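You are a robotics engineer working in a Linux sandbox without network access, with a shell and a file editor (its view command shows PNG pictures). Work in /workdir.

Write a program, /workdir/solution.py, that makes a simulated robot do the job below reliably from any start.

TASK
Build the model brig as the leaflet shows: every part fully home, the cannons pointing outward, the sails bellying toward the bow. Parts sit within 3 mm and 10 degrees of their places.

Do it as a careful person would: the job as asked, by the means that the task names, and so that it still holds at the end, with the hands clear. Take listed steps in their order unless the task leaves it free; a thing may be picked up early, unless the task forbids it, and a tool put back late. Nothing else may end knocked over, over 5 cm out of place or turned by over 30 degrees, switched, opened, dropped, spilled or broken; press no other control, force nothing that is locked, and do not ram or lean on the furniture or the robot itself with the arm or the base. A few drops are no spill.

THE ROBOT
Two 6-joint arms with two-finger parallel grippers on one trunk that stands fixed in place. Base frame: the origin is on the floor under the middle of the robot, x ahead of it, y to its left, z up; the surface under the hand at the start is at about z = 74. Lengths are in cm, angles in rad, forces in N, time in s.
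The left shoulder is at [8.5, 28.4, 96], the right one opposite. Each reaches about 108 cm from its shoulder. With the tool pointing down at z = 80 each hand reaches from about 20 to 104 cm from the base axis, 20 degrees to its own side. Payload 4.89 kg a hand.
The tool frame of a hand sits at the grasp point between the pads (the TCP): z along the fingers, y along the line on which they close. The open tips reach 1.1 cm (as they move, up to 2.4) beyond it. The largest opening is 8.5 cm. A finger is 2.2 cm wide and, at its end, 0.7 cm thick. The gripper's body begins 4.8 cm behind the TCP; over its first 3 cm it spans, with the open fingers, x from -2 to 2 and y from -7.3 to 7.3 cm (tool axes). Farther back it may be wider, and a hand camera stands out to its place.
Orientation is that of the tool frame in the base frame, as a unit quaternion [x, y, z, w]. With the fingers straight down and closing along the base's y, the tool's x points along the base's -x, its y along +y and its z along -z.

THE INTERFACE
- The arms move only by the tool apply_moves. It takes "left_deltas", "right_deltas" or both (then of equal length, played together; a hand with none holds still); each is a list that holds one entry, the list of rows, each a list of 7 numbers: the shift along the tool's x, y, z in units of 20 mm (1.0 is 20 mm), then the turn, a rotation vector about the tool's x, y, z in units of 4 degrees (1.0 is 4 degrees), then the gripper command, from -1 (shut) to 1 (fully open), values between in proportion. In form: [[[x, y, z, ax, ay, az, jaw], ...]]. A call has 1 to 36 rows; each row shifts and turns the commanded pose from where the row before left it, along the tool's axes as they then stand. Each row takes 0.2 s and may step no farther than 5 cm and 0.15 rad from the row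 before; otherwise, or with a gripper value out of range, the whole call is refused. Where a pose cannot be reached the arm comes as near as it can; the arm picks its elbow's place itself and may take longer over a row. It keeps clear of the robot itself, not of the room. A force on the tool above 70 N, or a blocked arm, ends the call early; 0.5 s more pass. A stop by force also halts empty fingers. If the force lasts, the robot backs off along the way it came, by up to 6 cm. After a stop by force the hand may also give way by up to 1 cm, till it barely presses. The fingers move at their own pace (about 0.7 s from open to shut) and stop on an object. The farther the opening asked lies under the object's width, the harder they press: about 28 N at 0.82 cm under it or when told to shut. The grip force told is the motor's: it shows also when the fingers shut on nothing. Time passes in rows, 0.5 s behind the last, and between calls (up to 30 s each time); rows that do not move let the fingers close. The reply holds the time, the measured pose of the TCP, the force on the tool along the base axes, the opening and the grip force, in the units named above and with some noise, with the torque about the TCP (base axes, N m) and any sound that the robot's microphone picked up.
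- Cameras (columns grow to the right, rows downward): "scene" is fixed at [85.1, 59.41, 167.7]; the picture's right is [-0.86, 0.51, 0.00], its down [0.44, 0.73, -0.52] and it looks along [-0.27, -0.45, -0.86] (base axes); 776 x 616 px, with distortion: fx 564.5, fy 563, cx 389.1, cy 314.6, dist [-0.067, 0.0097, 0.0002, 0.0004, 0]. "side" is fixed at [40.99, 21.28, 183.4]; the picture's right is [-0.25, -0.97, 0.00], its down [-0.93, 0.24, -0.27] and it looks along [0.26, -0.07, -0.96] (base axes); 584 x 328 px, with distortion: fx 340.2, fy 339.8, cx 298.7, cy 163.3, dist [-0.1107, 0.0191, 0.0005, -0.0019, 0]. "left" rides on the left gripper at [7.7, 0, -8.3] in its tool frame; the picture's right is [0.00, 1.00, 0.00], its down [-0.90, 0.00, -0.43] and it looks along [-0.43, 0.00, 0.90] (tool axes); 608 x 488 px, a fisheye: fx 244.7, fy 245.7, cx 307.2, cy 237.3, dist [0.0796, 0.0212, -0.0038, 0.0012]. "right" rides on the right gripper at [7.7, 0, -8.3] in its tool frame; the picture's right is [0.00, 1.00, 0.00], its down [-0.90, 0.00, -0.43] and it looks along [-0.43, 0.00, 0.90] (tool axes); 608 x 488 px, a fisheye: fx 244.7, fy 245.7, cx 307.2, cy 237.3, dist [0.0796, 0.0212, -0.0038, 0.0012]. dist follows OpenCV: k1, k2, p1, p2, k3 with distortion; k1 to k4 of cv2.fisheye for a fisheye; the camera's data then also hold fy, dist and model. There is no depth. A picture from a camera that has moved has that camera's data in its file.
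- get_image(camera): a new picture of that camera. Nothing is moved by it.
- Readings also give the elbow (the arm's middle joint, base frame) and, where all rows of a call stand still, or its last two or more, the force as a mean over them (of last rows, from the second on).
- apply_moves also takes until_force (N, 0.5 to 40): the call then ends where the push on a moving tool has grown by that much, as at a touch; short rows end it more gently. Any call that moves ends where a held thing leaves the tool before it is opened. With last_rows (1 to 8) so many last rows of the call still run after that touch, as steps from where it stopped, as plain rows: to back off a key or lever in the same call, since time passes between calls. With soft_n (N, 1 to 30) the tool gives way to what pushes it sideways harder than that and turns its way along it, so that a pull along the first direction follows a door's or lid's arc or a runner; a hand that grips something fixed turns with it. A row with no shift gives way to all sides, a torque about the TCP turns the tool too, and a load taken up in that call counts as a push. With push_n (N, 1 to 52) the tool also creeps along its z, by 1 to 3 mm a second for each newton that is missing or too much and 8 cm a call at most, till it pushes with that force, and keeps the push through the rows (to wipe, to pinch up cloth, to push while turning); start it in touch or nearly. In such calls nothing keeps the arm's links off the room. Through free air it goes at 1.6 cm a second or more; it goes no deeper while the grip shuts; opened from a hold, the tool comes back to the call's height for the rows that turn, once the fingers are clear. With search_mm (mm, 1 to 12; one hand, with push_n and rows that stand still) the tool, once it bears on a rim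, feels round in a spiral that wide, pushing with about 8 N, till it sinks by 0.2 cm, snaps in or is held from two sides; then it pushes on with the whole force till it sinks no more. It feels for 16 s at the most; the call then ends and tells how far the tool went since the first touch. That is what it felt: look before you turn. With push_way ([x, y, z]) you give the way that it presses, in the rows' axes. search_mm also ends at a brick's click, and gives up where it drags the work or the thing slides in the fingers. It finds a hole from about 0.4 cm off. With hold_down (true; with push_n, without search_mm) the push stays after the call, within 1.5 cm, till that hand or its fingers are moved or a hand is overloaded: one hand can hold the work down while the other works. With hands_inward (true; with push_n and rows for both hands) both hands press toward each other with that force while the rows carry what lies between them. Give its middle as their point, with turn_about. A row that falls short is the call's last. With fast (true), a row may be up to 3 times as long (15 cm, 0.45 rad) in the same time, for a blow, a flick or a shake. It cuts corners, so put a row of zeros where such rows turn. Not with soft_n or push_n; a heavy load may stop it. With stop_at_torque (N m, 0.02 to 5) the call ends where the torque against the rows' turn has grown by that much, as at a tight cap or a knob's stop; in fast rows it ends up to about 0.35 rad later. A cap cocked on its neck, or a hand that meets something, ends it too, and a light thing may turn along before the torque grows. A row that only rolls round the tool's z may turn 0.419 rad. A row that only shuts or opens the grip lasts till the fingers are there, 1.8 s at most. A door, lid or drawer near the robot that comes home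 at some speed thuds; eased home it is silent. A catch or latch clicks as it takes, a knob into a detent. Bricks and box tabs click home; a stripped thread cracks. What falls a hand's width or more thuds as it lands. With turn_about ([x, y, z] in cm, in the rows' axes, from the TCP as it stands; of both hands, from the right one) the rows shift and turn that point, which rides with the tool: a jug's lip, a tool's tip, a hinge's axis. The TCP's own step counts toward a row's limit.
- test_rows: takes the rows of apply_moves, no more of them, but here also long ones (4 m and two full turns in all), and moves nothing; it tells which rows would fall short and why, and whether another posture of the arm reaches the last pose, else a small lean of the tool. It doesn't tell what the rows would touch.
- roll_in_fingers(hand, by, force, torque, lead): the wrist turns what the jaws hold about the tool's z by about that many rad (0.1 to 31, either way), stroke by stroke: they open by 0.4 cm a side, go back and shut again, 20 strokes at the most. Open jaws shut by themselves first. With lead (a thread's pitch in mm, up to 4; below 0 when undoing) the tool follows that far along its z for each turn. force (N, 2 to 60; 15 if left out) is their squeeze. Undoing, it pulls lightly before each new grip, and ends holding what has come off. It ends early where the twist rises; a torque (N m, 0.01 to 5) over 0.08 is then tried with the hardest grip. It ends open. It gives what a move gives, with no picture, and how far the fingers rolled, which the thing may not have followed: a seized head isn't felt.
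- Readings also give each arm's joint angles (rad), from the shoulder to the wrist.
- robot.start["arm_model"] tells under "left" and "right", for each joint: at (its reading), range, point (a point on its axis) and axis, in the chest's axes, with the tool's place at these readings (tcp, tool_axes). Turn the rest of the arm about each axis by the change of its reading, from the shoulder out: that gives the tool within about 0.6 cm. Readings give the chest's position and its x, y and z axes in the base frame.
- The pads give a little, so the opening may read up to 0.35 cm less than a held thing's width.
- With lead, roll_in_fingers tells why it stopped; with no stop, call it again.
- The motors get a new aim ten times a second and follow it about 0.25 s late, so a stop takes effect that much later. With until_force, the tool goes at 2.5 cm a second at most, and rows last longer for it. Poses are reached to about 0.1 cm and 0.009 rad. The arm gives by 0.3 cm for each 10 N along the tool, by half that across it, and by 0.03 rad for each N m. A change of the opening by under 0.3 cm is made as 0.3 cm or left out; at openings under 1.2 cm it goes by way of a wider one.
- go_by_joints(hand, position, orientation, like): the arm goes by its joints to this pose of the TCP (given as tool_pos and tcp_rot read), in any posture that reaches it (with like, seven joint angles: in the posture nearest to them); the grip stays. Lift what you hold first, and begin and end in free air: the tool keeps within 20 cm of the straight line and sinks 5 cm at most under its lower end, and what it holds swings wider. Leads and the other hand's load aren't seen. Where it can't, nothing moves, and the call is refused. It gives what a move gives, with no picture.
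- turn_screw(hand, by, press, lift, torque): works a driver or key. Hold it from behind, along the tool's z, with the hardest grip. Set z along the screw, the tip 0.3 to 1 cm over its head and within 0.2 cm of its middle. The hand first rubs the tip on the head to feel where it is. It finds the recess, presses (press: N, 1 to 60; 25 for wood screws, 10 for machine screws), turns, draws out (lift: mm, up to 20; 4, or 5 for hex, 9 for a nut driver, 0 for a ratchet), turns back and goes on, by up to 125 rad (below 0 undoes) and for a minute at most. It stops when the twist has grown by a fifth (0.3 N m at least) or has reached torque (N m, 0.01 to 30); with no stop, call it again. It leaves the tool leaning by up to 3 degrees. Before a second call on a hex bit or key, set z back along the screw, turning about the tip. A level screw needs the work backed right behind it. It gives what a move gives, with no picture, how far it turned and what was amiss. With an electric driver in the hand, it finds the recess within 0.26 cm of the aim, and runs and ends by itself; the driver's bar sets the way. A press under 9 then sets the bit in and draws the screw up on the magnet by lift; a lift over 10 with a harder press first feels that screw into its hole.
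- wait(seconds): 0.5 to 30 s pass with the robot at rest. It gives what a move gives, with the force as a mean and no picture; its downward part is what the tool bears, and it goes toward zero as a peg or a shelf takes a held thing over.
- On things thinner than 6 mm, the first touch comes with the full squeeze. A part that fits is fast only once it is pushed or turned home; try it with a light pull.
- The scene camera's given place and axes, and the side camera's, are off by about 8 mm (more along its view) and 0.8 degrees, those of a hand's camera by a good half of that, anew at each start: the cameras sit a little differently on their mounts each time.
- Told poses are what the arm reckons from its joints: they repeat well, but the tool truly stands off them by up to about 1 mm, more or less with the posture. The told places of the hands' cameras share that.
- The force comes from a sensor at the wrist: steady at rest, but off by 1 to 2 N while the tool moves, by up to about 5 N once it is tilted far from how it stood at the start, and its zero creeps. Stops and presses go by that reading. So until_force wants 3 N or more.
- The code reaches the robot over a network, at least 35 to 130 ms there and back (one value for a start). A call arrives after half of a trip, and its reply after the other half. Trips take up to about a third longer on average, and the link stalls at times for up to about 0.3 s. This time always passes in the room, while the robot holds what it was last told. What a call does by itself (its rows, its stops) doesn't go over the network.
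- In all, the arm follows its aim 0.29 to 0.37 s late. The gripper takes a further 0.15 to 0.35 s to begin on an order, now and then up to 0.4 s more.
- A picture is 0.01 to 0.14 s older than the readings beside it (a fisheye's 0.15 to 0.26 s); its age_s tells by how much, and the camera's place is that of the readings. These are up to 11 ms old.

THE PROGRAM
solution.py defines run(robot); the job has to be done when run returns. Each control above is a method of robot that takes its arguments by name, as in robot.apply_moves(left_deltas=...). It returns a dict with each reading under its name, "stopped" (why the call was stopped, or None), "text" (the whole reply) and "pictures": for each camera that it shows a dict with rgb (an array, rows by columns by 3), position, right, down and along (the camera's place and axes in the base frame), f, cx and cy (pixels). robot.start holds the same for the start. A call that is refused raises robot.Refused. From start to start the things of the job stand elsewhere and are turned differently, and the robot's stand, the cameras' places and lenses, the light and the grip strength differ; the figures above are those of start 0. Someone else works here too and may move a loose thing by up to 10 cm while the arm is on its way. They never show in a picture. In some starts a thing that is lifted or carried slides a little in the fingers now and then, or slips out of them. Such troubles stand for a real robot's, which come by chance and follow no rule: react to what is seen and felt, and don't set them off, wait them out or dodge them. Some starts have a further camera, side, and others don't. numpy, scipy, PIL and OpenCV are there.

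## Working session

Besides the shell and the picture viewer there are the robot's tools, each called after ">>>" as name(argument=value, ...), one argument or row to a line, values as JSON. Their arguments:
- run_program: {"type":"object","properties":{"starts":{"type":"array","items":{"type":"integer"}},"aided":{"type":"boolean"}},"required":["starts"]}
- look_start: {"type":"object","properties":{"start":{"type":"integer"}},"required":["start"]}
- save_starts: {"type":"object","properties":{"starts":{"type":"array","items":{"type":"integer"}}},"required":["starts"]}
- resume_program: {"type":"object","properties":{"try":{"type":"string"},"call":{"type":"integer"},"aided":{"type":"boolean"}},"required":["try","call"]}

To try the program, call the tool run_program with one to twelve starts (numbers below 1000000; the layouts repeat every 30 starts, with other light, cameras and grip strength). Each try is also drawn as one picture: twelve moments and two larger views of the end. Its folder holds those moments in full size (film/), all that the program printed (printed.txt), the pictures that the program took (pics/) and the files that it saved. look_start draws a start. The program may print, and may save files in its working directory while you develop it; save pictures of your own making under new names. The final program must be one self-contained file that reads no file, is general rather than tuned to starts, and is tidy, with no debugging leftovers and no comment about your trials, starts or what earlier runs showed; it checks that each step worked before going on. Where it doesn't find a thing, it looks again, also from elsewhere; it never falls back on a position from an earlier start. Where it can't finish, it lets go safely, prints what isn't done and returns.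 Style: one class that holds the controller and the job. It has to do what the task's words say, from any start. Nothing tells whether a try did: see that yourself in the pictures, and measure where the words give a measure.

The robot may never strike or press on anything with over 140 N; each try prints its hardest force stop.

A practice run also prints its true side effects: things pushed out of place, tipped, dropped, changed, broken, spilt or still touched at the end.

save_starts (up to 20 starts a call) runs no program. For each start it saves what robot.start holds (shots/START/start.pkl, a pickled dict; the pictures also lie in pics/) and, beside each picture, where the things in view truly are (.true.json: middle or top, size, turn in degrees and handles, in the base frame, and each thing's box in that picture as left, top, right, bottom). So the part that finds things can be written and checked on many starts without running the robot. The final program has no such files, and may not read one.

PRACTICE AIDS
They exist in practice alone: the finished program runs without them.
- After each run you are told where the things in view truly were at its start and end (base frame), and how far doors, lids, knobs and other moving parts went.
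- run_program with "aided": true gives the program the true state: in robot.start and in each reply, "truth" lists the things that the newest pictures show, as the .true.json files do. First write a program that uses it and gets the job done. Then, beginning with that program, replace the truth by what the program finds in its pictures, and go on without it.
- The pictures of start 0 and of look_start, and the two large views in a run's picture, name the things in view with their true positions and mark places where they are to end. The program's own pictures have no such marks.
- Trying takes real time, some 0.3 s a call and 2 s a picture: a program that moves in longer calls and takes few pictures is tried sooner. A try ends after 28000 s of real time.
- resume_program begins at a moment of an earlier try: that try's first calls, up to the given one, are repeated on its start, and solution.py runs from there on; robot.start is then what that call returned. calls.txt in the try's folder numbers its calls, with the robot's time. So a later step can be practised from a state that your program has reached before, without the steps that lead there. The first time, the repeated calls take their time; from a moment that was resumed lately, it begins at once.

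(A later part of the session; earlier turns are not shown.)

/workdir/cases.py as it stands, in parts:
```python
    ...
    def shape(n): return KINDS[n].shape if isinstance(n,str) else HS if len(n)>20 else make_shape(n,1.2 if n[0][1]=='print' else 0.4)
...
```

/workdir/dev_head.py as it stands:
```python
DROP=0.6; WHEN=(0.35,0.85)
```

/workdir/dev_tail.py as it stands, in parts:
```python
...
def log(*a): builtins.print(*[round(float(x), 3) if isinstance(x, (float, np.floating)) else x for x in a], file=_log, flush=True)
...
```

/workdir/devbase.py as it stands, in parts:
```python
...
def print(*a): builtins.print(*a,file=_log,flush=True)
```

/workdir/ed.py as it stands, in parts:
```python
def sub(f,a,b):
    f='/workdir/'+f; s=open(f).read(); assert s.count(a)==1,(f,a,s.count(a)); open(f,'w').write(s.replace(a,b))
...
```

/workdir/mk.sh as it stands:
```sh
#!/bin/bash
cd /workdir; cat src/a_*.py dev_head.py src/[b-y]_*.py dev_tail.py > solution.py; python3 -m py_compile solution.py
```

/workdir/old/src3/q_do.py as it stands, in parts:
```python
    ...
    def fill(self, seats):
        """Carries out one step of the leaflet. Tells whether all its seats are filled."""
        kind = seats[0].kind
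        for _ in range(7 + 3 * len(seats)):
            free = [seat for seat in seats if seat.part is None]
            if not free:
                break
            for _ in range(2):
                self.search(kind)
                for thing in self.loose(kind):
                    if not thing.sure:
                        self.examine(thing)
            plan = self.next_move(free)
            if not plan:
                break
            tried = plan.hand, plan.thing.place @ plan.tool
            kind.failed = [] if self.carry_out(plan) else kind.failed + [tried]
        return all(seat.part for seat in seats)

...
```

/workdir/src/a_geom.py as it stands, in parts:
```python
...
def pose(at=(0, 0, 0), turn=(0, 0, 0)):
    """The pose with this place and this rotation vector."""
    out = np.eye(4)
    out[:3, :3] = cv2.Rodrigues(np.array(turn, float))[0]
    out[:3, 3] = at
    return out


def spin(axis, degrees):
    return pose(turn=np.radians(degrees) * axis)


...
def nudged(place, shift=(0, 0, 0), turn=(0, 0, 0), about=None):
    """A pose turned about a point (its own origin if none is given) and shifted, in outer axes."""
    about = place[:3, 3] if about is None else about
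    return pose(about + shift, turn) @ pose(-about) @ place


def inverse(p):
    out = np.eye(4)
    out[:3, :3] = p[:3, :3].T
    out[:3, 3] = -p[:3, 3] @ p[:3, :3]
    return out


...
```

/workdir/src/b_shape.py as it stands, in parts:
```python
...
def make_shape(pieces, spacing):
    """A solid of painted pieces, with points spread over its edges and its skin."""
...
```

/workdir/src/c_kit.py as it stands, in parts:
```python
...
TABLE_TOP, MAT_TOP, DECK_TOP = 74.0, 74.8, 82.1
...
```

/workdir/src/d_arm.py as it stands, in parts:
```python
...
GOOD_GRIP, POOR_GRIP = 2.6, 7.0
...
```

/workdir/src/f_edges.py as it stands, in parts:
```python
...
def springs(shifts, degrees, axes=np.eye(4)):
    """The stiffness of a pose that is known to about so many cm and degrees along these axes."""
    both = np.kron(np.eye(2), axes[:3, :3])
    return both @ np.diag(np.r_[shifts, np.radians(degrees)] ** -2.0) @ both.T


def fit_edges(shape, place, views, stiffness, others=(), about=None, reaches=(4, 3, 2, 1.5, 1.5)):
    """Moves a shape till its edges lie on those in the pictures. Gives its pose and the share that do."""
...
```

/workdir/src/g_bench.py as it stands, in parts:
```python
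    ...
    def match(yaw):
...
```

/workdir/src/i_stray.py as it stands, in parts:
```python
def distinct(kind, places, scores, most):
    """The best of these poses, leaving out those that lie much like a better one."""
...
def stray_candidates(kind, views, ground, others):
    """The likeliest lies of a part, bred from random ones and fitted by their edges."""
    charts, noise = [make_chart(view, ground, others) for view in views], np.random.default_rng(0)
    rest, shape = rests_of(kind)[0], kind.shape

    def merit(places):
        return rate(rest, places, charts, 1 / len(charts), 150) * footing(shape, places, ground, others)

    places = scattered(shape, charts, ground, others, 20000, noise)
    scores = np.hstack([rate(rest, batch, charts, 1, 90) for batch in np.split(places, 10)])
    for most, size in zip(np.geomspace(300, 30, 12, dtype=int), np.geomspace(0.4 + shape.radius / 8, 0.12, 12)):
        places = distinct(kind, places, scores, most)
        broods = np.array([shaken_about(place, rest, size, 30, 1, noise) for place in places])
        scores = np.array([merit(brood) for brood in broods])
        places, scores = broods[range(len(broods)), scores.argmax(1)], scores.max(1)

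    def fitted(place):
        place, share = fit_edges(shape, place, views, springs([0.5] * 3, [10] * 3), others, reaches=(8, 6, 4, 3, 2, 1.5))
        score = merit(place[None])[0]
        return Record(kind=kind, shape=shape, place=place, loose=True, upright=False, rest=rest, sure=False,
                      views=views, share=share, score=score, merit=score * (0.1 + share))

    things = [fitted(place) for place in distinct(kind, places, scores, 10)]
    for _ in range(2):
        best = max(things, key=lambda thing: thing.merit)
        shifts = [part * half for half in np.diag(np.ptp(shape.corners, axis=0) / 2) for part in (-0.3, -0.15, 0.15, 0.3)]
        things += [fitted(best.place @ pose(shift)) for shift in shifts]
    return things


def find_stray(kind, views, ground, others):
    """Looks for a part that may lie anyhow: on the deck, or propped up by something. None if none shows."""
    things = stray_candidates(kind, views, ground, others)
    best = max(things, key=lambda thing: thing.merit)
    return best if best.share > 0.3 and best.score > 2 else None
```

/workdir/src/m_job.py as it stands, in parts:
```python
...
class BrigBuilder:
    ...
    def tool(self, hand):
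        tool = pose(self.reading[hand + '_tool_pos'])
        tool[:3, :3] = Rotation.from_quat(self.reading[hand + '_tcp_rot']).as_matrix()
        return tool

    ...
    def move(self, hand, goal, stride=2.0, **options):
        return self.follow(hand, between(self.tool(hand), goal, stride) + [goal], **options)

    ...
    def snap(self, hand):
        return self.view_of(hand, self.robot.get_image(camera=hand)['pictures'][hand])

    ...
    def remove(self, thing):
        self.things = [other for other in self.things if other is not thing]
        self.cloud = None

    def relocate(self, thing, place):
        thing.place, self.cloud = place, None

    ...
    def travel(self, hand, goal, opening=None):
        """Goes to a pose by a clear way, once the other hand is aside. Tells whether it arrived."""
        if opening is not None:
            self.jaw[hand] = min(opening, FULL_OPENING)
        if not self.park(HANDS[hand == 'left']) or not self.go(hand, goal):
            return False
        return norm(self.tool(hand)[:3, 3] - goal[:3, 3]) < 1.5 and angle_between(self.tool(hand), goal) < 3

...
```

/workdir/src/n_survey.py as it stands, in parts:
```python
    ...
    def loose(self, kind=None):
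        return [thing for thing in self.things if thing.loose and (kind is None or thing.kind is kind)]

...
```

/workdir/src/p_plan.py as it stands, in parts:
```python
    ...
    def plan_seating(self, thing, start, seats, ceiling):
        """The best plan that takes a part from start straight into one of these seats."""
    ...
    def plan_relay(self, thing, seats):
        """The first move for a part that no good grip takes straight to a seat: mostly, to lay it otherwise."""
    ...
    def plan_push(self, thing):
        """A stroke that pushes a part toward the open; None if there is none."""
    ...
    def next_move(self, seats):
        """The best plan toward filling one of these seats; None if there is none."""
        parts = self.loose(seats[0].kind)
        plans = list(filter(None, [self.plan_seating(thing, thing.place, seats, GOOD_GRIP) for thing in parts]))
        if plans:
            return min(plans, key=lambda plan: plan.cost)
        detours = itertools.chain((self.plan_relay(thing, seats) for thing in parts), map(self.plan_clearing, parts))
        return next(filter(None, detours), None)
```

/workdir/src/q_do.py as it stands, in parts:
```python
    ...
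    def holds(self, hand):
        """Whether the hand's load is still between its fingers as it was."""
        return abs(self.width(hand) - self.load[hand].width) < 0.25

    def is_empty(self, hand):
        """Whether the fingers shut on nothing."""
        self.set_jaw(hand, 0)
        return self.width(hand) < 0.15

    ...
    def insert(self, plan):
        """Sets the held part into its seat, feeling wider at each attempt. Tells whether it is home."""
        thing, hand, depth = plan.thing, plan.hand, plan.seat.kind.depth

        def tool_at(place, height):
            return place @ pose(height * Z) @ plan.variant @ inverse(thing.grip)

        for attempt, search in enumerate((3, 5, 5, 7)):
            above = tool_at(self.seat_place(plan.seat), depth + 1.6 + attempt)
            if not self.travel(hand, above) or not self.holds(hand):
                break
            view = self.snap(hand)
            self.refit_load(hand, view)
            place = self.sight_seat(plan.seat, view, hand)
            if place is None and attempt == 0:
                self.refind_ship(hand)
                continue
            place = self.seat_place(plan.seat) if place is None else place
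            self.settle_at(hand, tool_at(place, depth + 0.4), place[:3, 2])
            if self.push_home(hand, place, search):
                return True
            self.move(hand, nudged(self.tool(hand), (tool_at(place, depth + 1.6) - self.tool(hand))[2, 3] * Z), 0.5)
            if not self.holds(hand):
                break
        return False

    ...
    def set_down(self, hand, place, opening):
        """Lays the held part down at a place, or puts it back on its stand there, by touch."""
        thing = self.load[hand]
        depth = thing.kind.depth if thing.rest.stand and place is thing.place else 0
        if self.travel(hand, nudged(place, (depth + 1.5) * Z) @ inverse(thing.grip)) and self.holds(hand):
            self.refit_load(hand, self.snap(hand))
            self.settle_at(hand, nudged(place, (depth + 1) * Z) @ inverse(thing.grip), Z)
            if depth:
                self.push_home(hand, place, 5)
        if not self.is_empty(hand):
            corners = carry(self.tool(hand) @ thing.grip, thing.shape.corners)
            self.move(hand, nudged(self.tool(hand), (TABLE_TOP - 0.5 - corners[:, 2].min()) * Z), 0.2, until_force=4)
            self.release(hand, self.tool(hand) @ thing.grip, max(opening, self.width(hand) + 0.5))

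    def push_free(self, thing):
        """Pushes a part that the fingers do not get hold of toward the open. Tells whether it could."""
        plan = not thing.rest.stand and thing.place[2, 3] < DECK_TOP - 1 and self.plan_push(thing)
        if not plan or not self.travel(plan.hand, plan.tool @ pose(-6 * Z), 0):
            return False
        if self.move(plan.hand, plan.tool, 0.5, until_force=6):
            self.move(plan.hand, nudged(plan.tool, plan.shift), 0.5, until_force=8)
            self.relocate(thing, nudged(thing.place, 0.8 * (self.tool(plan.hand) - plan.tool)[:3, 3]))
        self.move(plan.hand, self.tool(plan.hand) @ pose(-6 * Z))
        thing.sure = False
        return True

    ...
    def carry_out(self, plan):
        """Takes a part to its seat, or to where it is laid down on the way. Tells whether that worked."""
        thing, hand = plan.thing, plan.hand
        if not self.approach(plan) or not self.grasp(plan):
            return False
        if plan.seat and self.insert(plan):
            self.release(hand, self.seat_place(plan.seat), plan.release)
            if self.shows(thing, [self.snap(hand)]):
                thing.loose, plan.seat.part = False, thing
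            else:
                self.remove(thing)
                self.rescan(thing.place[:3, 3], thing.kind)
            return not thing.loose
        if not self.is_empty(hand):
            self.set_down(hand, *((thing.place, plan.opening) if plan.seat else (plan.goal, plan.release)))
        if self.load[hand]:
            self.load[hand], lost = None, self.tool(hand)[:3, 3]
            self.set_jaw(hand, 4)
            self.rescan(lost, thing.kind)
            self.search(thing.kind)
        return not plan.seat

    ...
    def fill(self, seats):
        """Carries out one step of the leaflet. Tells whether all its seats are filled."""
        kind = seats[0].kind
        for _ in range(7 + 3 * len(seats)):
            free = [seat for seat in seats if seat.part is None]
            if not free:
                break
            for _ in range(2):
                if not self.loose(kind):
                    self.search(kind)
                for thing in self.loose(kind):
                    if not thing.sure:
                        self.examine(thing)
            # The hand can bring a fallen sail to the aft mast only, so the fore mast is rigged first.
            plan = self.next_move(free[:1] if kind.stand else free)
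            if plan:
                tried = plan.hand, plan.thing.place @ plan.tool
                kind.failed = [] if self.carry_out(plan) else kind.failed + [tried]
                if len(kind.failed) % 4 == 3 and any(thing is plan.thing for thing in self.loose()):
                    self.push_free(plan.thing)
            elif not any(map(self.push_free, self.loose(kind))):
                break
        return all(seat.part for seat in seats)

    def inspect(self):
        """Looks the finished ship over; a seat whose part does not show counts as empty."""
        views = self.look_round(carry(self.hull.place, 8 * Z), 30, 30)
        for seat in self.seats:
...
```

```bash
cd /workdir && cat src/c_kit.py src/g_bench.py; cat ed.py det.sh
```

```text
# -------------------------------------------------------------------------------- the kit

TABLE_TOP, MAT_TOP, DECK_TOP = 74.0, 74.8, 82.1
MAT_HALF, TABLE_LIP = np.array([17.0, 44.0]), 2.2

# The deck's pockets in the hull's frame (x to the bow): middle and size.
POCKETS = {'helm': [(-16.80, 0, 1.86, 2.06)], 'deck house': [(-11.70, 0, 4.65, 4.06)],
           'boat': [(1.33, 0, 3.64, 1.85)], 'mast': [(10.09, 0, 0.98, 0.98), (-6.72, 0, 0.98, 0.98)],
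           'cannon': [(x, y, 1.64, 2.44) for x in (5.58, -2.91) for y in (2.9, -2.9)]}
GUNWALE = np.array([(-18.9, 3.3), (-14.6, 4.25), (-9.7, 4.85), (-4.9, 5.2), (0, 5.28), (4.9, 5.2),
                    (9.7, 4.72), (14.6, 3.5), (17.5, 1.95), (19.8, 0.3)])


def hull_pieces():
    def ring(z, length=1.0, beam=1.0):
        return mirrored(np.c_[GUNWALE * (length, beam), np.full(len(GUNWALE), z)], Y)
    pieces = [(np.vstack([ring(0, 0.99, 0.97), ring(-0.1)]), 'tan'),
              (np.vstack([ring(-0.1, 1.005, 1.03), ring(-2.5, 0.98, 1.03), ring(-6, 0.8, 0.6)]), 'black'),
              (box(30.2, 9.2, -7.3, -6.1), 'black'), (box(2.4, 0.5, -5.5, -1.5, -19.2), 'black'),
              (lathe([(0, 0.85), (1.4, 0.8)], (14.4, 0, 0), sides=8), 'brown'),
              (lathe([(0, 0.36), (10.2, 0.25)], (16.3, 0, 0.8), unit(np.array([4, 0, 1])), 6), 'brown')]
    outer, inner = ring(0), ring(0, 0.975, 0.92)
    order = [*range(len(GUNWALE)), *range(2 * len(GUNWALE) - 1, len(GUNWALE) - 1, -1)]
    for pair in zip(order, np.roll(order, 1)):
        foot = np.vstack([outer[list(pair)], inner[list(pair)]])
        pieces.append((np.vstack([foot, foot + 0.7 * Z]), 'brown'))
    return pieces + [(box(sx, sy, -0.05, 0.004, x, y), 'brown') for row in POCKETS.values() for x, y, sx, sy in row]


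def leaflet_pieces():
    return [(mirrored([(0, 21.2, 0), (14.8, 21.2, 26), (22, 21.2, 0)], Y), 'print')]


def cannon_pieces():
    barrel = lathe([(-1.35, 0.05), (-1.23, 0.3), (-0.94, 0.42), (2.6, 0.29)], (0, 0, 1.98), Y, 12)
    wheels = [(lathe([(-0.84, 0.4), (0.84, 0.4)], (0, y, 0.9), X, 10), 'black') for y in (-0.7, 0.7)]
    return [(box(1.6, 2.4, 0, 1.6), 'red'), (barrel, 'brass')] + wheels


def boat_pieces():
    def oval(profile, length, beam):
        return lathe(profile, sides=24) * (length, beam, 1)
    return [(box(3.6, 1.8, 0, 1.15), 'brown'), (oval([(1.15, 0.55), (1.6, 0.98), (2.37, 1)], 2.96, 1.11), 'white'),
            (oval([(2.27, 1), (2.38, 1)], 2.68, 0.9), 'black')] + \
           [(box(0.5, 1.7, 2.3, 2.42, x), 'tan') for x in (-1.3, 0, 1.3)]


def house_pieces():
    roof = np.vstack([box(5.0, 4.2, 3.0, 3.24), box(4.72, 3.92, 3.4, 3.4)])
    return [(box(4.6, 4.0, 0, 3.0), 'white'), (roof, 'blue'), (box(1.78, 1.38, 3.4, 3.75), 'brown'),
            (box(4.64, 1.0, 0.78, 2.6), 'brown')] + \
           [(box(0.71, 4.04, 1.7, 2.48, x), 'black') for x in (-1.29, 0, 1.29)]


def helm_pieces():
    wheel = [(lathe([(-x, radius), (x, radius)], (0, 0, 2.6), X, sides), 'wheel')
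             for x, radius, sides in ((0.13, 1.22, 16), (0.55, 0.13, 8))]
    posts = [(box(0.39, 1.05, 1.0, 3.07, x), 'brown') for x in (-0.705, 0.705)]
    return [(box(1.8, 2.0, 0, 1.0), 'brown')] + wheel + posts


def mast_pieces():
    bands = [(lathe([(z - 0.09, 0.62), (z + 0.09, 0.62)], sides=12), 'black') for z in (3.9, 5.9, 7.7)]
    return [(peg(0.92, 2.2, 0, -0.2), 'black'), (lathe([(2.2, 0.93), (2.5, 0.93)]), 'black'),
            (lathe([(2.5, 0.61), (8.8, 0.58)], sides=12), 'tan'), (box(1.65, 1.65, 8.8, 9.05), 'white'),
            (peg(0.8, 9.05, 12.2, 0.2), 'white')] + bands


def topmast_pieces():
    return [(lathe([(0, 1.7), (0.4, 1.7)], sides=24), 'black'), (box(1.6, 1.6, 0.4, 1.6), 'white'),
            (box(1.57, 1.57, 1.6, 2.0), 'black'), (lathe([(2.0, 0.46), (6.27, 0.45)], sides=12), 'tan'),
            (box(1.35, 1.35, 6.27, 6.5), 'white'), (peg(0.6, 6.5, 9.5, 0.3), 'white')]


def sail_pieces(collar, span, drop):
    ahead = collar / 2 + 0.25
    yard = lathe([(-span, 0.2), (0, 0.31), (span, 0.2)], (ahead, 0, 0.88), Y, 10)
    u, v = np.meshgrid(np.linspace(-1, 1, 7), np.linspace(0, 1, 5))
    net = np.dstack([ahead + 0.11 + 1.33 * np.sin(2.2 * v) * (1 - 0.63 * u * u), span * u * (0.889 + 0.093 * v),
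                     0.62 - drop * v * (1 - 0.132 * v * (1 - u * u))])
    cloths = [(net[i:i + 3, j:j + 2].reshape(-1, 3), 'cloth') for i in (0, 2) for j in range(6)]
    return [(box(collar, collar, 0, 1.66), 'brown'), (yard, 'brown')] + cloths


def pennant_pieces():
    flag = np.vstack([box(0, 0.12, 2.66, 3.86, 0.15), box(0, 0.12, 3.18, 3.22, 3.27)])
    return [(box(1.4, 1.4, 0, 1.78), 'brown'), (lathe([(1.78, 0.14), (4.0, 0.14)], sides=8), 'tan'), (flag, 'red')]


def make_kind(name, pieces, symmetry, depth, faces, stand=None, eye_side=(0, 0, 0)):
    """A kind of part.

    symmetry: in how many ways it fits its seat; depth: how far it slides in; faces: where to grip
    it (closing axis, width, middle, half breadth, half height, reluctance); stand: the pieces of what
    it is kept on and how high it sits there; eye_side: from where its seat shows past it.
    """
    return Record(name=name, shape=make_shape(pieces, 0.3), depth=depth, faces=faces, eye_side=np.array(eye_side),
                  variants=[spin(Z, 360 / symmetry * i) for i in range(symmetry)], grips=None, rests=None, failed=[],
                  stand=stand and Record(shape=make_shape(stand[0], 0.4), place=pose(-stand[1] * Z)))


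def make_kinds():
    def square(width, z, half_height, reluctance):
        return [(axis, width, (0, 0, z), width / 2, half_height, reluctance) for axis in (X, Y)]

    def pole(width, z, half_height):
        return [(unit(axis), width, (0, 0, z), 0.2, half_height, 1.5) for axis in (X, Y, X + Y, X - Y)]

    def sail(name, collar, span, drop):
        post = [(lathe([(0, 0.6), (5.22, 0.6)], sides=10), 'tan')]
        return make_kind(name, sail_pieces(collar, span, drop), 1, 3.1,
                         [(Y, collar, (0, 0, 0.83), collar / 2, 0.83, 0),
                          (Z, 1.66, (0, 0, 0.83), collar / 2, collar / 2, 2.7)], (post, 5.22), -X)

    kinds = [make_kind('cannon', cannon_pieces(), 1, 0.5,
                       [(X, 1.6, (0, 0, 0.8), 1.2, 0.8, 0), (Y, 4.1, (0, 0.7, 1.98), 0.25, 0.25, 2.7),
                        (Z, 2.37, (0, 0, 1.19), 0.9, 0.3, 2.7)]),
             make_kind('boat', boat_pieces(), 2, 0.5,
                       [(Y, 2.2, (0, 0, 1.9), 0.9, 0.45, 0), (X, 5.9, (0, 0, 1.95), 0.25, 0.4, 2.7),
                        (Z, 2.4, (0, 0, 1.2), 0.8, 1.5, 2.7)]),
             make_kind('deck house', house_pieces(), 2, 0.5,
                       [(Y, 4.2, (0, 0, 2.6), 1.5, 0.65, 0), (X, 5.0, (0, 0, 2.6), 1.5, 0.65, 0.4),
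                        (Z, 3.65, (0, 0, 1.85), 0.7, 0.9, 2.7)]),
             make_kind('helm', helm_pieces(), 2, 0.5,
                       [(X, 1.8, (0, 0, 2.0), 0.52, 1.05, 0), (Y, 2.9, (0, 0, 2.65), 0.2, 0.3, 2.7),
                        (Z, 4.0, (0, 0, 2.0), 0.3, 0.3, 2.7)]),
             make_kind('mast', mast_pieces(), 4, 2.1, square(0.8, 10.5, 1.45, 0) + pole(1.2, 6.0, 1.5),
                       ([(box(3, 3, 0, 2.2), 'tan')], 0)),
             sail('wide sail', 1.64, 7.1, 4.56),
             make_kind('topmast', topmast_pieces(), 4, 1.4,
                       square(0.6, 7.85, 1.35, 0) + square(1.6, 1.2, 0.8, 1) + pole(0.92, 4.1, 1.2)),
             sail('narrow sail', 1.44, 5.3, 4.21),
             make_kind('pennant', pennant_pieces(), 1, 1.35, square(1.4, 0.9, 0.88, 0))]
    return {kind.name: kind for kind in kinds}


def make_seats(kinds):
    """The leaflet's steps, each a list of seats: for which kind, where on the hull, and on top of which seats."""
    def on_deck(name):
        return [Record(kind=kinds[name], under=[], part=None,
                       offset=pose((x, y, -kinds[name].depth)) @ spin(Z, 180 * (y < 0)))
                for x, y, _, _ in POCKETS[name]]

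    def above(name, height, *steps):
        return [Record(kind=kinds[name], under=under, part=None, offset=nudged(under[0].offset, height * Z))
                for under in zip(*steps)]

    masts = on_deck('mast')
    wide_sails = above('wide sail', 9.08, masts)
    topmasts = above('topmast', 10.82, masts, wide_sails)
    narrow_sails = above('narrow sail', 6.5, topmasts)
    return [on_deck('cannon'), on_deck('boat'), on_deck('deck house'), on_deck('helm'), masts, wide_sails, topmasts,
            narrow_sails, above('pennant', 8.16, topmasts, narrow_sails)]


# ------------------------------------------------------------------ hull, mat and leaflet

def level_grid(middle, size, cell, height):
    """Points of a level grid; rows run with y and columns with x."""
    x, y = np.meshgrid(*[middle[i] + np.arange(-size[i] / 2, size[i] / 2, cell) for i in (0, 1)])
    return np.dstack([x, y, np.full(x.shape, height)])


def rectified(view, grid, others=()):
    """The view's balanced colours drawn on a grid, and where it sees the grid."""
    coarse = grid[1::3, 1::3]
    seen = sees(view, coarse.reshape(-1, 3), others).reshape(coarse.shape[:2])
    seen = np.pad(seen.repeat(3, 0).repeat(3, 1), (0, 2))[:grid.shape[0], :grid.shape[1]]
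    return colours_at(view, grid), seen


def mosaic(views, grid):
    """The views' colours on a grid, the nearer ones counting for more; grey where none sees it."""
    total, count = np.full(grid.shape, 1e-4), np.full(grid.shape[:2], 1e-6)
    for view in views:
        colours, seen = rectified(view, grid)
        weight = seen * (20 / norm(grid - view.pose[:3, 3])) ** 4
        total += weight[..., None] * colours
        count += weight
    return np.float32(total / count[..., None])


def find_pattern(image, grid, area, patches, yaws):
    """The pose at which patches (corners, value) on a dark area best match an image, and how well."""
    cell = grid[0, 1, 0] - grid[0, 0, 0]
    half = int(norm(area).max() / cell) + 1

    def match(yaw):
        pattern, within = np.zeros((2, 2 * half + 1, 2 * half + 1), np.float32)
        for canvas, corners, value in [(within, area, 1)] + [(pattern, *patch) for patch in patches]:
            pixels = carry(spin(Z, yaw), corners)[:, :2] / cell + half
            cv2.fillConvexPoly(canvas, cv2.convexHull(np.int32(pixels * 16)), value, shift=4)
        pattern = (pattern - pattern[within > 0].mean()) * within
        sums = [cv2.matchTemplate(a, b, cv2.TM_CCORR)
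                for a, b in ((image, pattern), (image, within), (image ** 2, within))]
        scatter = np.maximum(sums[2] - sums[1] ** 2 / within.sum(), 0.01 * within.sum())
        _, best, _, (column, row) = cv2.minMaxLoc(np.float32(sums[0] / np.sqrt(scatter * (pattern ** 2).sum())))
        return best, yaw, tuple(grid[row + half, column + half])

    best, yaw, at = max(map(match, max(map(match, yaws))[1] + np.arange(-4, 5)))
    return pose(at) @ spin(Z, yaw), best


def find_hull(views, near=None):
    """The hull's pose, by its light deck with the dark pockets, and how well that matches."""
    grid, yaws = level_grid((75, 5), (100, 140), 0.4, DECK_TOP), range(0, 360, 6)
    if near is not None:
        grid = level_grid(near[:, 3], (72, 72), 0.4, DECK_TOP)
        yaws = np.degrees(turn_of(near)[2]) + np.arange(-30, 31, 6)
    deck = mirrored(np.c_[GUNWALE, np.zeros(len(GUNWALE))], Y)
    pockets = [(box(sx - 0.4, sy - 0.4, 0, 0, x, y), 0) for x, y, sx, sy in itertools.chain(*POCKETS.values())]
    return find_pattern(mosaic(views, grid)[..., 0] / 110, grid, deck * (1.08, 1.3, 1),
                        [(deck * (0.97, 0.9, 1), 1)] + pockets, yaws)


def find_mat(views, hull):
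    """The pose of the green mat under the hull, with x away from the robot."""
    grid = level_grid(hull[:, 3], (130, 136), 0.4, MAT_TOP - 0.2)
    green = -2.5 * np.clip(tones(mosaic(views, grid))[..., 1], -0.35, 0.05)
    area, mat = box(*(2 * MAT_HALF + 4), 0, 0), box(*(2 * MAT_HALF - 0.4), 0, 0)
    return nudged(find_pattern(green, grid, area, [(mat, 1)], range(-60, 61, 5))[0], 0.2 * Z)


def find_leaflet(views, mat):
    """The pose of the leaflet's lower edge, white on the table behind the mat, and how well that matches."""
    grid = level_grid(carry(mat, (MAT_HALF[0] + 8) * X), (76, 110), 0.4, TABLE_TOP)
    white = -4 * np.clip(tones(mosaic(views, grid))[..., 1:].sum(-1), 0.05, 0.4)
    return find_pattern(white, grid, box(5, 50, 0, 0), [(box(2.5, 42, 0, 0, 1.25), 1)], range(-42, 43, 6))


def over_mat(mat, points, margin):
    return (abs((points[..., :2] - mat[:2, 3]) @ mat[:2, :2]) < MAT_HALF + margin).all(-1)


def bench_ground(mat, middle, half):
    """A stretch of the mat and the table: how high its points lie, and which backdrop they show."""
    def shows(points):
        on_table = (points[..., :2] - mat[:2, 3]) @ mat[:2, 0] > -MAT_HALF[0] - TABLE_LIP
        return np.where(over_mat(mat, points, -0.6), BACKDROPS['mat'], BACKDROPS['table'] * on_table)
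    return Record(low=middle[:2] - half, high=middle[:2] + half, shows=shows,
                  height=lambda points: np.where(over_mat(mat, points, -0.3), MAT_TOP, TABLE_TOP))


def sub(f,a,b):
    f='/workdir/'+f; s=open(f).read(); assert s.count(a)==1,(f,a,s.count(a)); open(f,'w').write(s.replace(a,b))
def between(f,a,b,new):
    f='/workdir/'+f; s=open(f).read(); i=s.index(a); j=s.index(b,i) if b else len(s); open(f,'w').write(s[:i]+new+s[j:])
cd /workdir; R=$(ls -d runs/01[2-9]_* runs/02*_* 2>/dev/null | grep -v "015_\|016_\|013_start33" | xargs -n1 basename | while read r; do [ -f runs/$r/shots.pkl ] && echo $r; done | awk -F_ '!s[$2]++')
A=$(echo "$R" | awk 'NR%2'); B=$(echo "$R" | awk 'NR%2==0'); python3 t8.py $A > h1.txt 2>&1 & python3 t8.py $B > h2.txt 2>&1; wait; cat h1.txt h2.txt | cut -c1-200
```

```bash
cd /workdir && cp -r src old/src9 && cat > /tmp/e.py <<'EOF'
import sys; sys.path.insert(0,'/workdir')
from ed import *
sub('src/q_do.py',"""            if not self.travel(hand, above) or not self.holds(hand):
                break
            view = self.snap(hand)""","""            if not (self.holds(hand) and self.travel(hand, above) and self.holds(hand)):
                break
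            view = self.snap(hand)""")
sub('src/q_do.py',"""            self.move(hand, nudged(self.tool(hand), (tool_at(place, depth + 1.6) - self.tool(hand))[2, 3] * Z), 0.5)
            if not self.holds(hand):
                break
""","""            self.move(hand, nudged(self.tool(hand), (tool_at(place, depth + 1.6) - self.tool(hand))[2, 3] * Z), 0.5)
""")
sub('src/q_do.py',"""        if self.travel(hand, nudged(place, (depth + 1.5) * Z) @ inverse(thing.grip)) and self.holds(hand):
""","""        hovers = [nudged(place, (depth + height) * Z) @ inverse(thing.grip) for height in (1.5, 7)]
        if any(not self.is_empty(hand) and self.travel(hand, hover) for hover in hovers) and self.holds(hand):
""")
sub('src/q_do.py',"""        if not self.is_empty(hand):
            self.set_down(hand, *((thing.place, plan.opening) if plan.seat else (plan.goal, plan.release)))
        if self.load""","""        self.set_down(hand, *((thing.place, plan.opening) if plan.seat else (plan.goal, plan.release)))
        if self.load""")
sub('src/q_do.py',"""            # The hand can bring a fallen sail to the aft mast only, so the fore mast is rigged first.
            plan = self.next_move(free[:1] if kind.stand else free)
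""","""            plan = self.next_move(free)
""")
sub('src/q_do.py',"""        kind = seats[0].kind
        for _ in range(7""","""        kind, second_looks = seats[0].kind, 1
        for _ in range(7""")
sub('src/q_do.py',"""            elif not any(map(self.push_free, self.loose(kind))):
                break
""","""            elif not any(map(self.push_free, self.loose(kind))):
                if not (second_looks and self.loose(kind)):
                    break
                second_looks -= 1
                for thing in self.loose(kind):
                    thing.sure = False
""")
sub('src/q_do.py',"""        plan = not thing.rest.stand and thing.place[2, 3] < DECK_TOP - 1 and self.plan_push(thing)""",
"""        plan = not thing.rest.stand and not is_aloft(thing) and self.plan_push(thing)""")
sub('src/p_plan.py',"""        parts = self.loose(seats[0].kind)
        plans = list(filter(None, [self.plan_seating(thing, thing.place, seats, GOOD_GRIP) for thing in parts]))
        if plans:
""","""        parts = self.loose(seats[0].kind)
        plans = list(filter(None, [self.plan_relay(thing, seats) for thing in parts if is_aloft(thing)]))
        # The hand can bring a fallen sail to the aft mast only, so the fore mast is rigged first.
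        seats = seats[:1] if seats[0].kind.stand else seats
        plans = plans or list(filter(None, [self.plan_seating(thing, thing.place, seats, GOOD_GRIP) for thing in parts]))
        if plans:
""")
sub('src/p_plan.py',"""toward filling one of these seats; None if there is none.""","""toward filling one of these seats, with what lies on the ship first; None if there is none.""")
sub('src/i_stray.py',"""def find_stray(""","""def is_aloft(thing):
    \"\"\"Whether a loose part has come to lie as high as the deck.\"\"\"
    return not thing.rest.stand and thing.place[2, 3] > DECK_TOP - 1


def find_stray(""")
sub('src/i_stray.py',"best.share > 0.3 and","best.share > 0.37 and")
sub('src/i_stray.py',"""    things = [fitted(place) for place in distinct(kind, places, scores, 10)]""","""    things = [fitted(place) for place in [*distinct(kind, places, scores, 10), *kind.last_seen]]""")
sub('src/i_stray.py',"""        place, share = fit_edges(shape, place, views, springs([0.5] * 3, [10] * 3), others, reaches=(8, 6, 4, 3, 2, 1.5))
""","""        place, share = fit_edges(shape, place, views, springs([0.5] * 3, [10] * 3), others,
                                 reaches=(8, 6, 4, 3, 2, 1.5))
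""")
sub('src/i_stray.py',"""        shifts = [part * half for half in np.diag(np.ptp(shape.corners, axis=0) / 2) for part in (-0.3, -0.15, 0.15, 0.3)]
        things += [fitted(best.place @ pose(shift)) for shift in shifts]
""","""        things += [fitted(best.place @ pose(part * size))
                   for size in np.diag(np.ptp(shape.corners, axis=0)) for part in (-0.15, -0.075, 0.075, 0.15)]
""")
sub('src/c_kit.py',"""                  variants=[spin(Z, 360 / symmetry * i) for i in range(symmetry)], grips=None, rests=None, failed=[],
                  stand=stand and Record(shape=make_shape(stand[0], 0.4), place=pose(-stand[1] * Z)))""",
"""                  variants=[spin(Z, 360 / symmetry * i) for i in range(symmetry)],
                  stand=stand and Record(shape=make_shape(stand[0], 0.4), place=pose(-stand[1] * Z)),
                  grips=None, rests=None, failed=[], last_seen=[])""")
sub('src/m_job.py',"""        self.things = [other for other in self.things if other is not thing]
        self.cloud = None
""","""        self.things = [other for other in self.things if other is not thing]
        self.cloud = None
        if thing.loose:
            thing.kind.last_seen = [thing.place]
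""")
EOF
python3 /tmp/e.py && echo -n > dev_head.py && ./mk.sh && awk 'length>120{print FILENAME": "FNR": "length}' src/*.py; cat t43.py cases.py; cat src/f_edges.py
```

```text
src/p_plan.py: 140: 121
from cases import *
CASES=[('022_84',10),('022_83',17),('022_83',18),('022_66',20),('022_66',21),('022_66',22),('022_73',17),('022_73',18),('022_73',19),('022_63',38),('022_63',39),('022_63',40),('022_63',41),('022_84',11),
 ('022_66',10),('022_66',11),('022_66',14),('022_66',15),('022_73',13),('022_73',14),('022_69',6),('022_69',7),('022_69',8),('022_69',9),('022_83',10),('022_83',12),('022_69',3),('022_84',5),('022_63',19),('022_63',22),('022_63',26),('022_63',30),('022_73',24),('022_73',28),('022_66',17),('022_73',7)]
if __name__=='__main__':
    ims=[]
    for r,k in CASES[int(sys.argv[1]):int(sys.argv[2])]:
        c=case(r,k); t=time.process_time(); T=sorted(stray_candidates(c.kind,c.views,c.ground,c.others),key=lambda t:-t.merit); t=time.process_time()-t; b=T[0]
        o=[x for x in T if not lie_alike(x,b)][:1]
        print(r,k,c.kind.name,f'{t:.0f}s',*[f'| {x.place[:3,3].round(1)} {x.place[2,:3].round(1)} {x.score:.0f}/{x.share:.2f} L{likeness(x,c.views,c.others+[(x.shape,x.place)]):.1f}' for x in [b]+o],flush=True)
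        im=crops(c,carry(b.place,b.shape.middle),[(b.shape,b.place)],b.shape.radius*1.3+1,260,2); cv2.putText(im[0],f'{r} {k}',(3,14),0,0.5,(0,255,255)); ims+=im
    sheet(ims,6,sys.argv[3] if len(sys.argv)>3 else 'o.png')
from devlib import *
import functools
KINDS=make_kinds(); HS=make_shape(hull_pieces(),0.5)
@functools.lru_cache(1)
def run_of(r): return loadrun(r)
def case(r,k):
    D=run_of(r if 'start' in r else r.replace('_','_start')); c=D['cases'][k]
    def shape(n): return KINDS[n].shape if isinstance(n,str) else HS if len(n)>20 else make_shape(n,1.2 if n[0][1]=='print' else 0.4)
    return Record(views=[view_at(D,i) for i in c['views']],ground=bench_ground(c['mat'],(c['low']+c['high'])/2,(c['high']-c['low'])/2),others=[(shape(n),p) for n,p in c['world']],
                  kind=c['kind'] and KINDS[c['kind']],missing=[KINDS[n] for n in c['missing']],mat=c['mat'],D=D,raw=c)
def sheet(ims,n=4,f='o.png'):
    ims=ims+[np.zeros_like(ims[0])]*(-len(ims)%n); cv2.imwrite(f,np.vstack([np.hstack(ims[i:i+n]) for i in range(0,len(ims),n)]))
def crops(c,at,items=(),r=10,size=330,n=4):
    at=np.array(at,float); V=sorted(c.views,key=lambda v:norm(v.pose[:3,3]-at))[:n]
    ims=[overlay(v,items,size,half=r*245/norm(v.pose[:3,3]-at),centre=project(v,at[None])[0]) for v in V]
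    return ims+[np.zeros_like(ims[0])]*(n-len(ims))
# ------------------------------------------------------------------------ fitting by edges

def measure_edges(view, points, ways, reach, rising=False):
    """Looks up to `reach` pixels across each edge point for the edge in the picture.

    Gives how the point's picture moves across the edge as the point moves, how many pixels
    off the edge was found, and how clear it is. `rising` edges go from dark to light.
    """
    at = project(view, points)
    along = unit(project(view, points + 0.01 * ways) - at)
    across = along[:, ::-1] * (-1, 1)
    offsets = np.arange(-reach - 1, reach + 1.1, 0.5)
    line = at[:, None] + offsets[:, None] * across[:, None]
    colours = sum(sample(view.smooth, line + k * along[:, None]) / 3 for k in (-1.2, 0, 1.2))
    change = colours[:, 2:] - colours[:, :-2]
    slope = np.maximum(change.sum(-1), 0) / 1.7 if rising else norm(change)
    before, peak, after, offsets = slope[:, :-2], slope[:, 1:-1], slope[:, 2:], offsets[2:-2]
    merit = (peak >= before) * (peak > after) * peak / (peak + (80 if rising else 25))
    pick = np.arange(len(at)), (merit * np.exp(-(offsets / reach) ** 2 / (3 if rising else 1))).argmax(1)
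    before, peak, after = before[pick], peak[pick], after[pick]
    miss = offsets[pick[1]] + np.clip(0.25 * (before - after) / (before - 2 * peak + after - 1e-6), -0.3, 0.3)
    faint = 14 * np.sqrt(colours.mean((1, 2)) / 100 + 0.3)
    gain = np.stack([((project(view, points + 0.01 * axis) - at) * across).sum(1) * 100 for axis in (X, Y, Z)], 1)
    return gain, miss, (merit[pick] > 0) * peak ** 2 / (peak ** 2 + faint ** 2)


def solve_robustly(slopes, misses, weights, stiffness, offset, scale):
    """The step that best removes the misses, heedless of strays, while a spring holds offset + step."""
    step = np.zeros(slopes.shape[1])
    for _ in range(6):
        w = weights / (1 + ((misses - slopes @ step) / scale) ** 2)
        step = np.linalg.solve(slopes.T @ (slopes * w[:, None]) + stiffness,
                               slopes.T @ (w * misses) - stiffness @ offset)
    return step


def springs(shifts, degrees, axes=np.eye(4)):
    """The stiffness of a pose that is known to about so many cm and degrees along these axes."""
    both = np.kron(np.eye(2), axes[:3, :3])
    return both @ np.diag(np.r_[shifts, np.radians(degrees)] ** -2.0) @ both.T


def fit_edges(shape, place, views, stiffness, others=(), about=None, reaches=(4, 3, 2, 1.5, 1.5)):
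    """Moves a shape till its edges lie on those in the pictures. Gives its pose and the share that do."""
    about = carry(place, shape.middle) if about is None else about
    moved, share = np.zeros(6), 0.0
    for reach in reaches:
        now, rows = nudged(place, moved[:3], moved[3:], about), []
        for view in views:
            at, way = outline(shape, carry(inverse(now), view.pose[:3, 3]))
            at, way = carry(now, at), way @ now[:3, :3].T
            seen = sees(view, at, others)
            if seen.any():
                gain, miss, clear = measure_edges(view, at[seen], way[seen], reach)
                rows.append(np.c_[gain, np.cross(at[seen] - about - moved[:3], gain), miss, clear])
        if not rows:
            return place, 0.0
        slopes, misses, clear = np.split(np.vstack(rows), [6, 7], axis=1)
        step = solve_robustly(slopes, misses[:, 0], clear[:, 0], stiffness, moved, 0.3 * reach)
        share = (clear[:, 0] * (abs(misses[:, 0] - slopes @ step) < 0.8)).sum() / (len(clear) + 10)
        moved += step
    return nudged(place, moved[:3], moved[3:], about), share


def pocket_rims():
    """Points on the rims of the deck's pockets, and the ways along them (the pocket on the left)."""
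    at, ways = [], []
    for x, y, sx, sy in itertools.chain(*POCKETS.values()):
        corners = np.array([(-1, -1, 0), (1, -1, 0), (1, 1, 0), (-1, 1, 0)]) * (sx / 2, sy / 2, 0) + (x, y, 0)
        for a, b in zip(corners, np.roll(corners, -1, 0)):
            steps = np.linspace(0.2, norm(b - a) - 0.2, round(norm(b - a) / 0.2))
            at += [a + t * unit(b - a) for t in steps]
            ways += [unit(b - a)] * len(steps)
    return np.array(at), np.array(ways)


RIMS = pocket_rims()


def measure_rims(view, hull, reach, others=()):
    """measure_edges for the pockets' rims. A wide look takes only the rims that hide their walls."""
    at, ways, eye = carry(hull, RIMS[0]), RIMS[1] @ hull[:3, :3].T, view.pose[:3, 3]
    use = sees(view, at, others) & (norm(at - eye) < (40 if reach > 2 else 27))
    if reach > 3:
        use &= (np.cross(ways, Z) * (eye - at)).sum(1) > -1
    if not use.any():
        return np.zeros((0, 3)), np.zeros((0, 3)), np.zeros(0), np.zeros(0)
    return at[use], *measure_edges(view, at[use], ways[use], reach, rising=True)


def calibrate(views, hull):
    """Fits the hull's pose and how one hand's camera truly sits. Gives both and the share of rims met."""
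    stiffness = np.diag(np.r_[0.5, 0.5, 0.5, 0.01, 0.01, 0.01, 3, 3, 0.02, 0.1, [0.015] * 3 * len(views)] ** -2.0)
    found = np.zeros(len(stiffness))
    for reach in (12, 12, 8, 8, 5, 3, 2, 2, 1.5, 1.5):
        rows = []
        for i, view in enumerate(views):
            view.pose = view.told @ pose(found[:3], found[3:6])
            place = nudged(hull, found[6:9] + found[10 + 3 * i:13 + 3 * i], found[9] * Z)
            at, gain, miss, clear = measure_rims(view, place, reach)
            own, axes = np.zeros((len(at), 3 * len(views))), view.pose[:3, :3]
            own[:, 3 * i:3 * i + 3] = gain
            rows.append(np.c_[-gain @ axes, np.cross(gain, at - view.pose[:3, 3]) @ axes, gain,
                              np.cross(at - place[:3, 3], gain)[:, 2], own, miss, clear])
        rows = np.vstack(rows)
        step = solve_robustly(rows[:, :-2], rows[:, -2], rows[:, -1], stiffness, found, 0.3 * reach)
        found += step
    met = (abs(rows[:, -2] - rows[:, :-2] @ step) < 0.8) & (rows[:, -1] > 0.3)
    return nudged(hull, found[6:9], found[9] * Z), pose(found[:3], found[3:6]), met.sum() / (len(met) + 100)
```

```bash
cd /workdir && python3 - <<'EOF'
import sys; sys.path.insert(0,'/workdir')
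from ed import *
sub('src/p_plan.py',"""        plans = plans or list(filter(None, [self.plan_seating(thing, thing.place, seats, GOOD_GRIP) for thing in parts]))
""","""        plans = plans or list(filter(None, [self.plan_seating(part, part.place, seats, GOOD_GRIP) for part in parts]))
""")
sub('src/p_plan.py',"[self.plan_relay(thing, seats) for thing in parts if is_aloft(thing)]","[self.plan_relay(part, seats) for part in parts if is_aloft(part)]")
sub('src/p_plan.py',"(self.plan_relay(thing, seats) for thing in parts)","(self.plan_relay(part, seats) for part in parts)")
import glob,re,collections
D=collections.defaultdict(list)
for f in sorted(glob.glob('runs/01[4-9]_*/log.txt')+glob.glob('runs/02*_*/log.txt')):
    first=True
    for l in open(f):
        if l.startswith('====='): first=False
        m=re.match(r'\s+found (.*?) \[(.*?)\] \[.*?\] up (\S+) sc (\S+) sh (\S+)',l)
        if m:
            up=float(m[3])>0.99
            D[m[1],'survey' if first else 'up' if up else 'lying'].append(float(m[5]))
for k in sorted(D): 
    v=sorted(D[k]); print(k,len(v),v[:14] if k[1]!='survey' else v[:6])
EOF
./mk.sh; (bash det.sh) 2>&1 | tail -40
```

```text
('boat', 'lying') 14 [0.27, 0.27, 0.29, 0.3, 0.33, 0.35, 0.39, 0.48, 0.49, 0.49, 0.54, 0.56, 0.58, 0.58]
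('boat', 'survey') 38 [0.6, 0.62, 0.63, 0.64, 0.64, 0.65]
('boat', 'up') 20 [0.6, 0.62, 0.62, 0.64, 0.64, 0.65, 0.65, 0.74, 0.74, 0.75, 0.76, 0.76, 0.76, 0.77]
('cannon', 'lying') 37 [0.27, 0.33, 0.45, 0.45, 0.45, 0.46, 0.47, 0.48, 0.49, 0.5, 0.52, 0.53, 0.55, 0.55]
('cannon', 'survey') 187 [0.35, 0.36, 0.36, 0.39, 0.4, 0.4]
('cannon', 'up') 51 [0.31, 0.31, 0.31, 0.32, 0.33, 0.4, 0.43, 0.45, 0.46, 0.46, 0.47, 0.47, 0.48, 0.5]
('deck house', 'lying') 11 [0.25, 0.33, 0.53, 0.58, 0.59, 0.62, 0.65, 0.65, 0.65, 0.66, 0.69]
('deck house', 'survey') 38 [0.53, 0.54, 0.54, 0.54, 0.55, 0.55]
('deck house', 'up') 34 [0.49, 0.49, 0.52, 0.57, 0.57, 0.57, 0.57, 0.57, 0.57, 0.6, 0.61, 0.61, 0.62, 0.63]
('helm', 'lying') 20 [0.29, 0.29, 0.31, 0.34, 0.36, 0.39, 0.39, 0.43, 0.49, 0.49, 0.5, 0.51, 0.52, 0.53]
('helm', 'survey') 38 [0.3, 0.34, 0.37, 0.38, 0.38, 0.38]
('helm', 'up') 26 [0.33, 0.37, 0.42, 0.43, 0.44, 0.45, 0.47, 0.48, 0.48, 0.48, 0.49, 0.49, 0.5, 0.51]
('mast', 'lying') 27 [0.27, 0.29, 0.3, 0.38, 0.43, 0.44, 0.58, 0.59, 0.6, 0.6, 0.61, 0.63, 0.63, 0.63]
('mast', 'survey') 76 [0.45, 0.48, 0.49, 0.51, 0.51, 0.52]
('mast', 'up') 5 [0.47, 0.47, 0.48, 0.55, 0.56]
('narrow sail', 'lying') 18 [0.27, 0.34, 0.42, 0.44, 0.45, 0.49, 0.49, 0.51, 0.53, 0.54, 0.55, 0.56, 0.6, 0.61]
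('narrow sail', 'survey') 76 [0.49, 0.5, 0.54, 0.55, 0.56, 0.57]
('pennant', 'lying') 23 [0.26, 0.26, 0.27, 0.34, 0.4, 0.44, 0.54, 0.55, 0.57, 0.57, 0.58, 0.58, 0.58, 0.59]
('pennant', 'survey') 73 [0.33, 0.33, 0.38, 0.39, 0.4, 0.4]
('pennant', 'up') 56 [0.37, 0.38, 0.41, 0.41, 0.41, 0.41, 0.42, 0.42, 0.43, 0.44, 0.44, 0.44, 0.45, 0.45]
('topmast', 'lying') 20 [0.26, 0.31, 0.54, 0.55, 0.55, 0.59, 0.6, 0.6, 0.62, 0.63, 0.63, 0.63, 0.64, 0.64]
('topmast', 'survey') 76 [0.41, 0.41, 0.43, 0.45, 0.48, 0.49]
('topmast', 'up') 70 [0.48, 0.49, 0.5, 0.5, 0.52, 0.52, 0.53, 0.53, 0.53, 0.54, 0.54, 0.55, 0.56, 0.56]
('wide sail', 'lying') 30 [0.26, 0.26, 0.27, 0.28, 0.29, 0.29, 0.31, 0.32, 0.32, 0.33, 0.35, 0.36, 0.36, 0.4]
('wide sail', 'survey') 76 [0.52, 0.54, 0.56, 0.57, 0.58, 0.58]
012_start33 cpu 36.3 n 17 unsure 4 extra [('pennant', [61.0, -15.0, 75.0], 1.0, 10, 0.54)] 
      pennant tilt 0/76 ang 177 d [-0.01  0.66  0.44] sc 8 sh 0.46 sure False
012_start35 cpu 15.5 n 17 unsure 3 extra [('pennant', [50.0, -40.0, 75.0], 1.0, 9, 0.4)]
012_start42 cpu 15.3 n 17 unsure 5 extra [('cannon', [83.0, 36.0, 74.0], 0.95, 18, 0.48), ('pennant', [51.0, -32.0, 75.0], 1.0, 10, 0.48)] 
      MISSED cannon [83.9, 35.4, 75.4] 21
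012_start45 cpu 24.4 n 17 unsure 3 extra [('pennant', [85.0, -39.0, 75.0], 1.0, 11, 0.53)]
012_start50 cpu 18.8 n 17 unsure 5 extra [('pennant', [53.0, -15.0, 75.0], 1.0, 7, 0.43)] 
      cannon tilt 0/9 ang 9 d [0.12 0.21 0.04] sc 14 sh 0.46 sure False
012_start56 cpu 14.8 n 17 unsure 5 extra [('pennant', [53.0, -41.0, 75.0], 1.0, 10, 0.41)]
014_start37 cpu 16.6 n 17 unsure 4 extra [('pennant', [51.0, -39.0, 75.0], 1.0, 8, 0.55)]
018_start32 cpu 14.2 n 17 unsure 5 extra [('pennant', [61.0, -41.0, 75.0], 1.0, 10, 0.53)]
021_start62 cpu 14.6 n 17 unsure 6 extra [('pennant', [61.0, -41.0, 75.0], 1.0, 11, 0.38)]
021_start65 cpu 15.9 n 17 unsure 3 extra [('pennant', [50.0, -40.0, 75.0], 1.0, 12, 0.4)]
021_start87 cpu 14.6 n 17 unsure 1 extra [('pennant', [60.0, -17.0, 75.0], 1.0, 11, 0.49)]
021_start89 cpu 13.7 n 17 unsure 1 extra [('pennant', [61.0, -24.0, 75.0], 1.0, 11, 0.55)]
022_start66 cpu 14.1 n 17 unsure 2 extra [('pennant', [58.0, -43.0, 75.0], 1.0, 9, 0.52)]
022_start73 cpu 13.3 n 17 unsure 3 extra [('pennant', [56.0, -27.0, 75.0], 1.0, 10, 0.53)] 
      cannon tilt 0/11 ang 11 d [ 0.2  -0.12 -0.09] sc 18 sh 0.43 sure False
022_start84 cpu 15.8 n 17 unsure 2 extra [('pennant', [49.0, -38.0, 75.0], 1.0, 9, 0.5)]
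012_start34 cpu 20.6 n 17 unsure 2 extra [('pennant', [53.0, -25.0, 75.0], 1.0, 9, 0.49)]
012_start36 cpu 14.4 n 17 unsure 2 extra [('pennant', [58.0, -44.0, 75.0], 1.0, 11, 0.55)]
012_start44 cpu 15.2 n 17 unsure 3 extra [('pennant', [61.0, -21.0, 75.0], 1.0, 10, 0.52)]
012_start47 cpu 14.5 n 17 unsure 4 extra [('pennant', [81.0, -18.0, 75.0], 1.0, 11, 0.63)]
012_start53 cpu 14.5 n 17 unsure 4 extra [('pennant', [64.0, -46.0, 75.0], 1.0, 10, 0.4)]
012_start58 cpu 14.6 n 17 unsure 5 extra [('pennant', [63.0, -49.0, 75.0], 1.0, 8, 0.57)]
018_start31 cpu 13.8 n 17 unsure 3 extra [('pennant', [57.0, -16.0, 75.0], 1.0, 9, 0.57)] 
      narrow sail tilt 2/1 ang 1 d [ 0.48 -0.01  0.01] sc 72 sh 0.56 sure True
021_start60 cpu 13.3 n 17 unsure 4 extra [('pennant', [55.0, -23.0, 75.0], 1.0, 12, 0.53)]
021_start64 cpu 14.5 n 17 unsure 2 extra [('pennant', [53.0, -25.0, 75.0], 1.0, 10, 0.39)]
021_start68 cpu 19.6 n 17 unsure 2 extra [('pennant', [68.0, -30.0, 75.0], 1.0, 12, 0.44)]
021_start88 cpu 14.2 n 17 unsure 5 extra [('pennant', [63.0, -49.0, 75.0], 1.0, 5, 0.51)]
022_start63 cpu 21.0 n 17 unsure 4 extra [('pennant', [61.0, -15.0, 75.0], 1.0, 10, 0.65)]
022_start69 cpu 14.0 n 17 unsure 4 extra [('pennant', [61.0, -26.0, 75.0], 1.0, 11, 0.57)]
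022_start83 cpu 16.7 n 17 unsure 4 extra [('pennant', [64.0, -46.0, 75.0], 1.0, 10, 0.57)]
```

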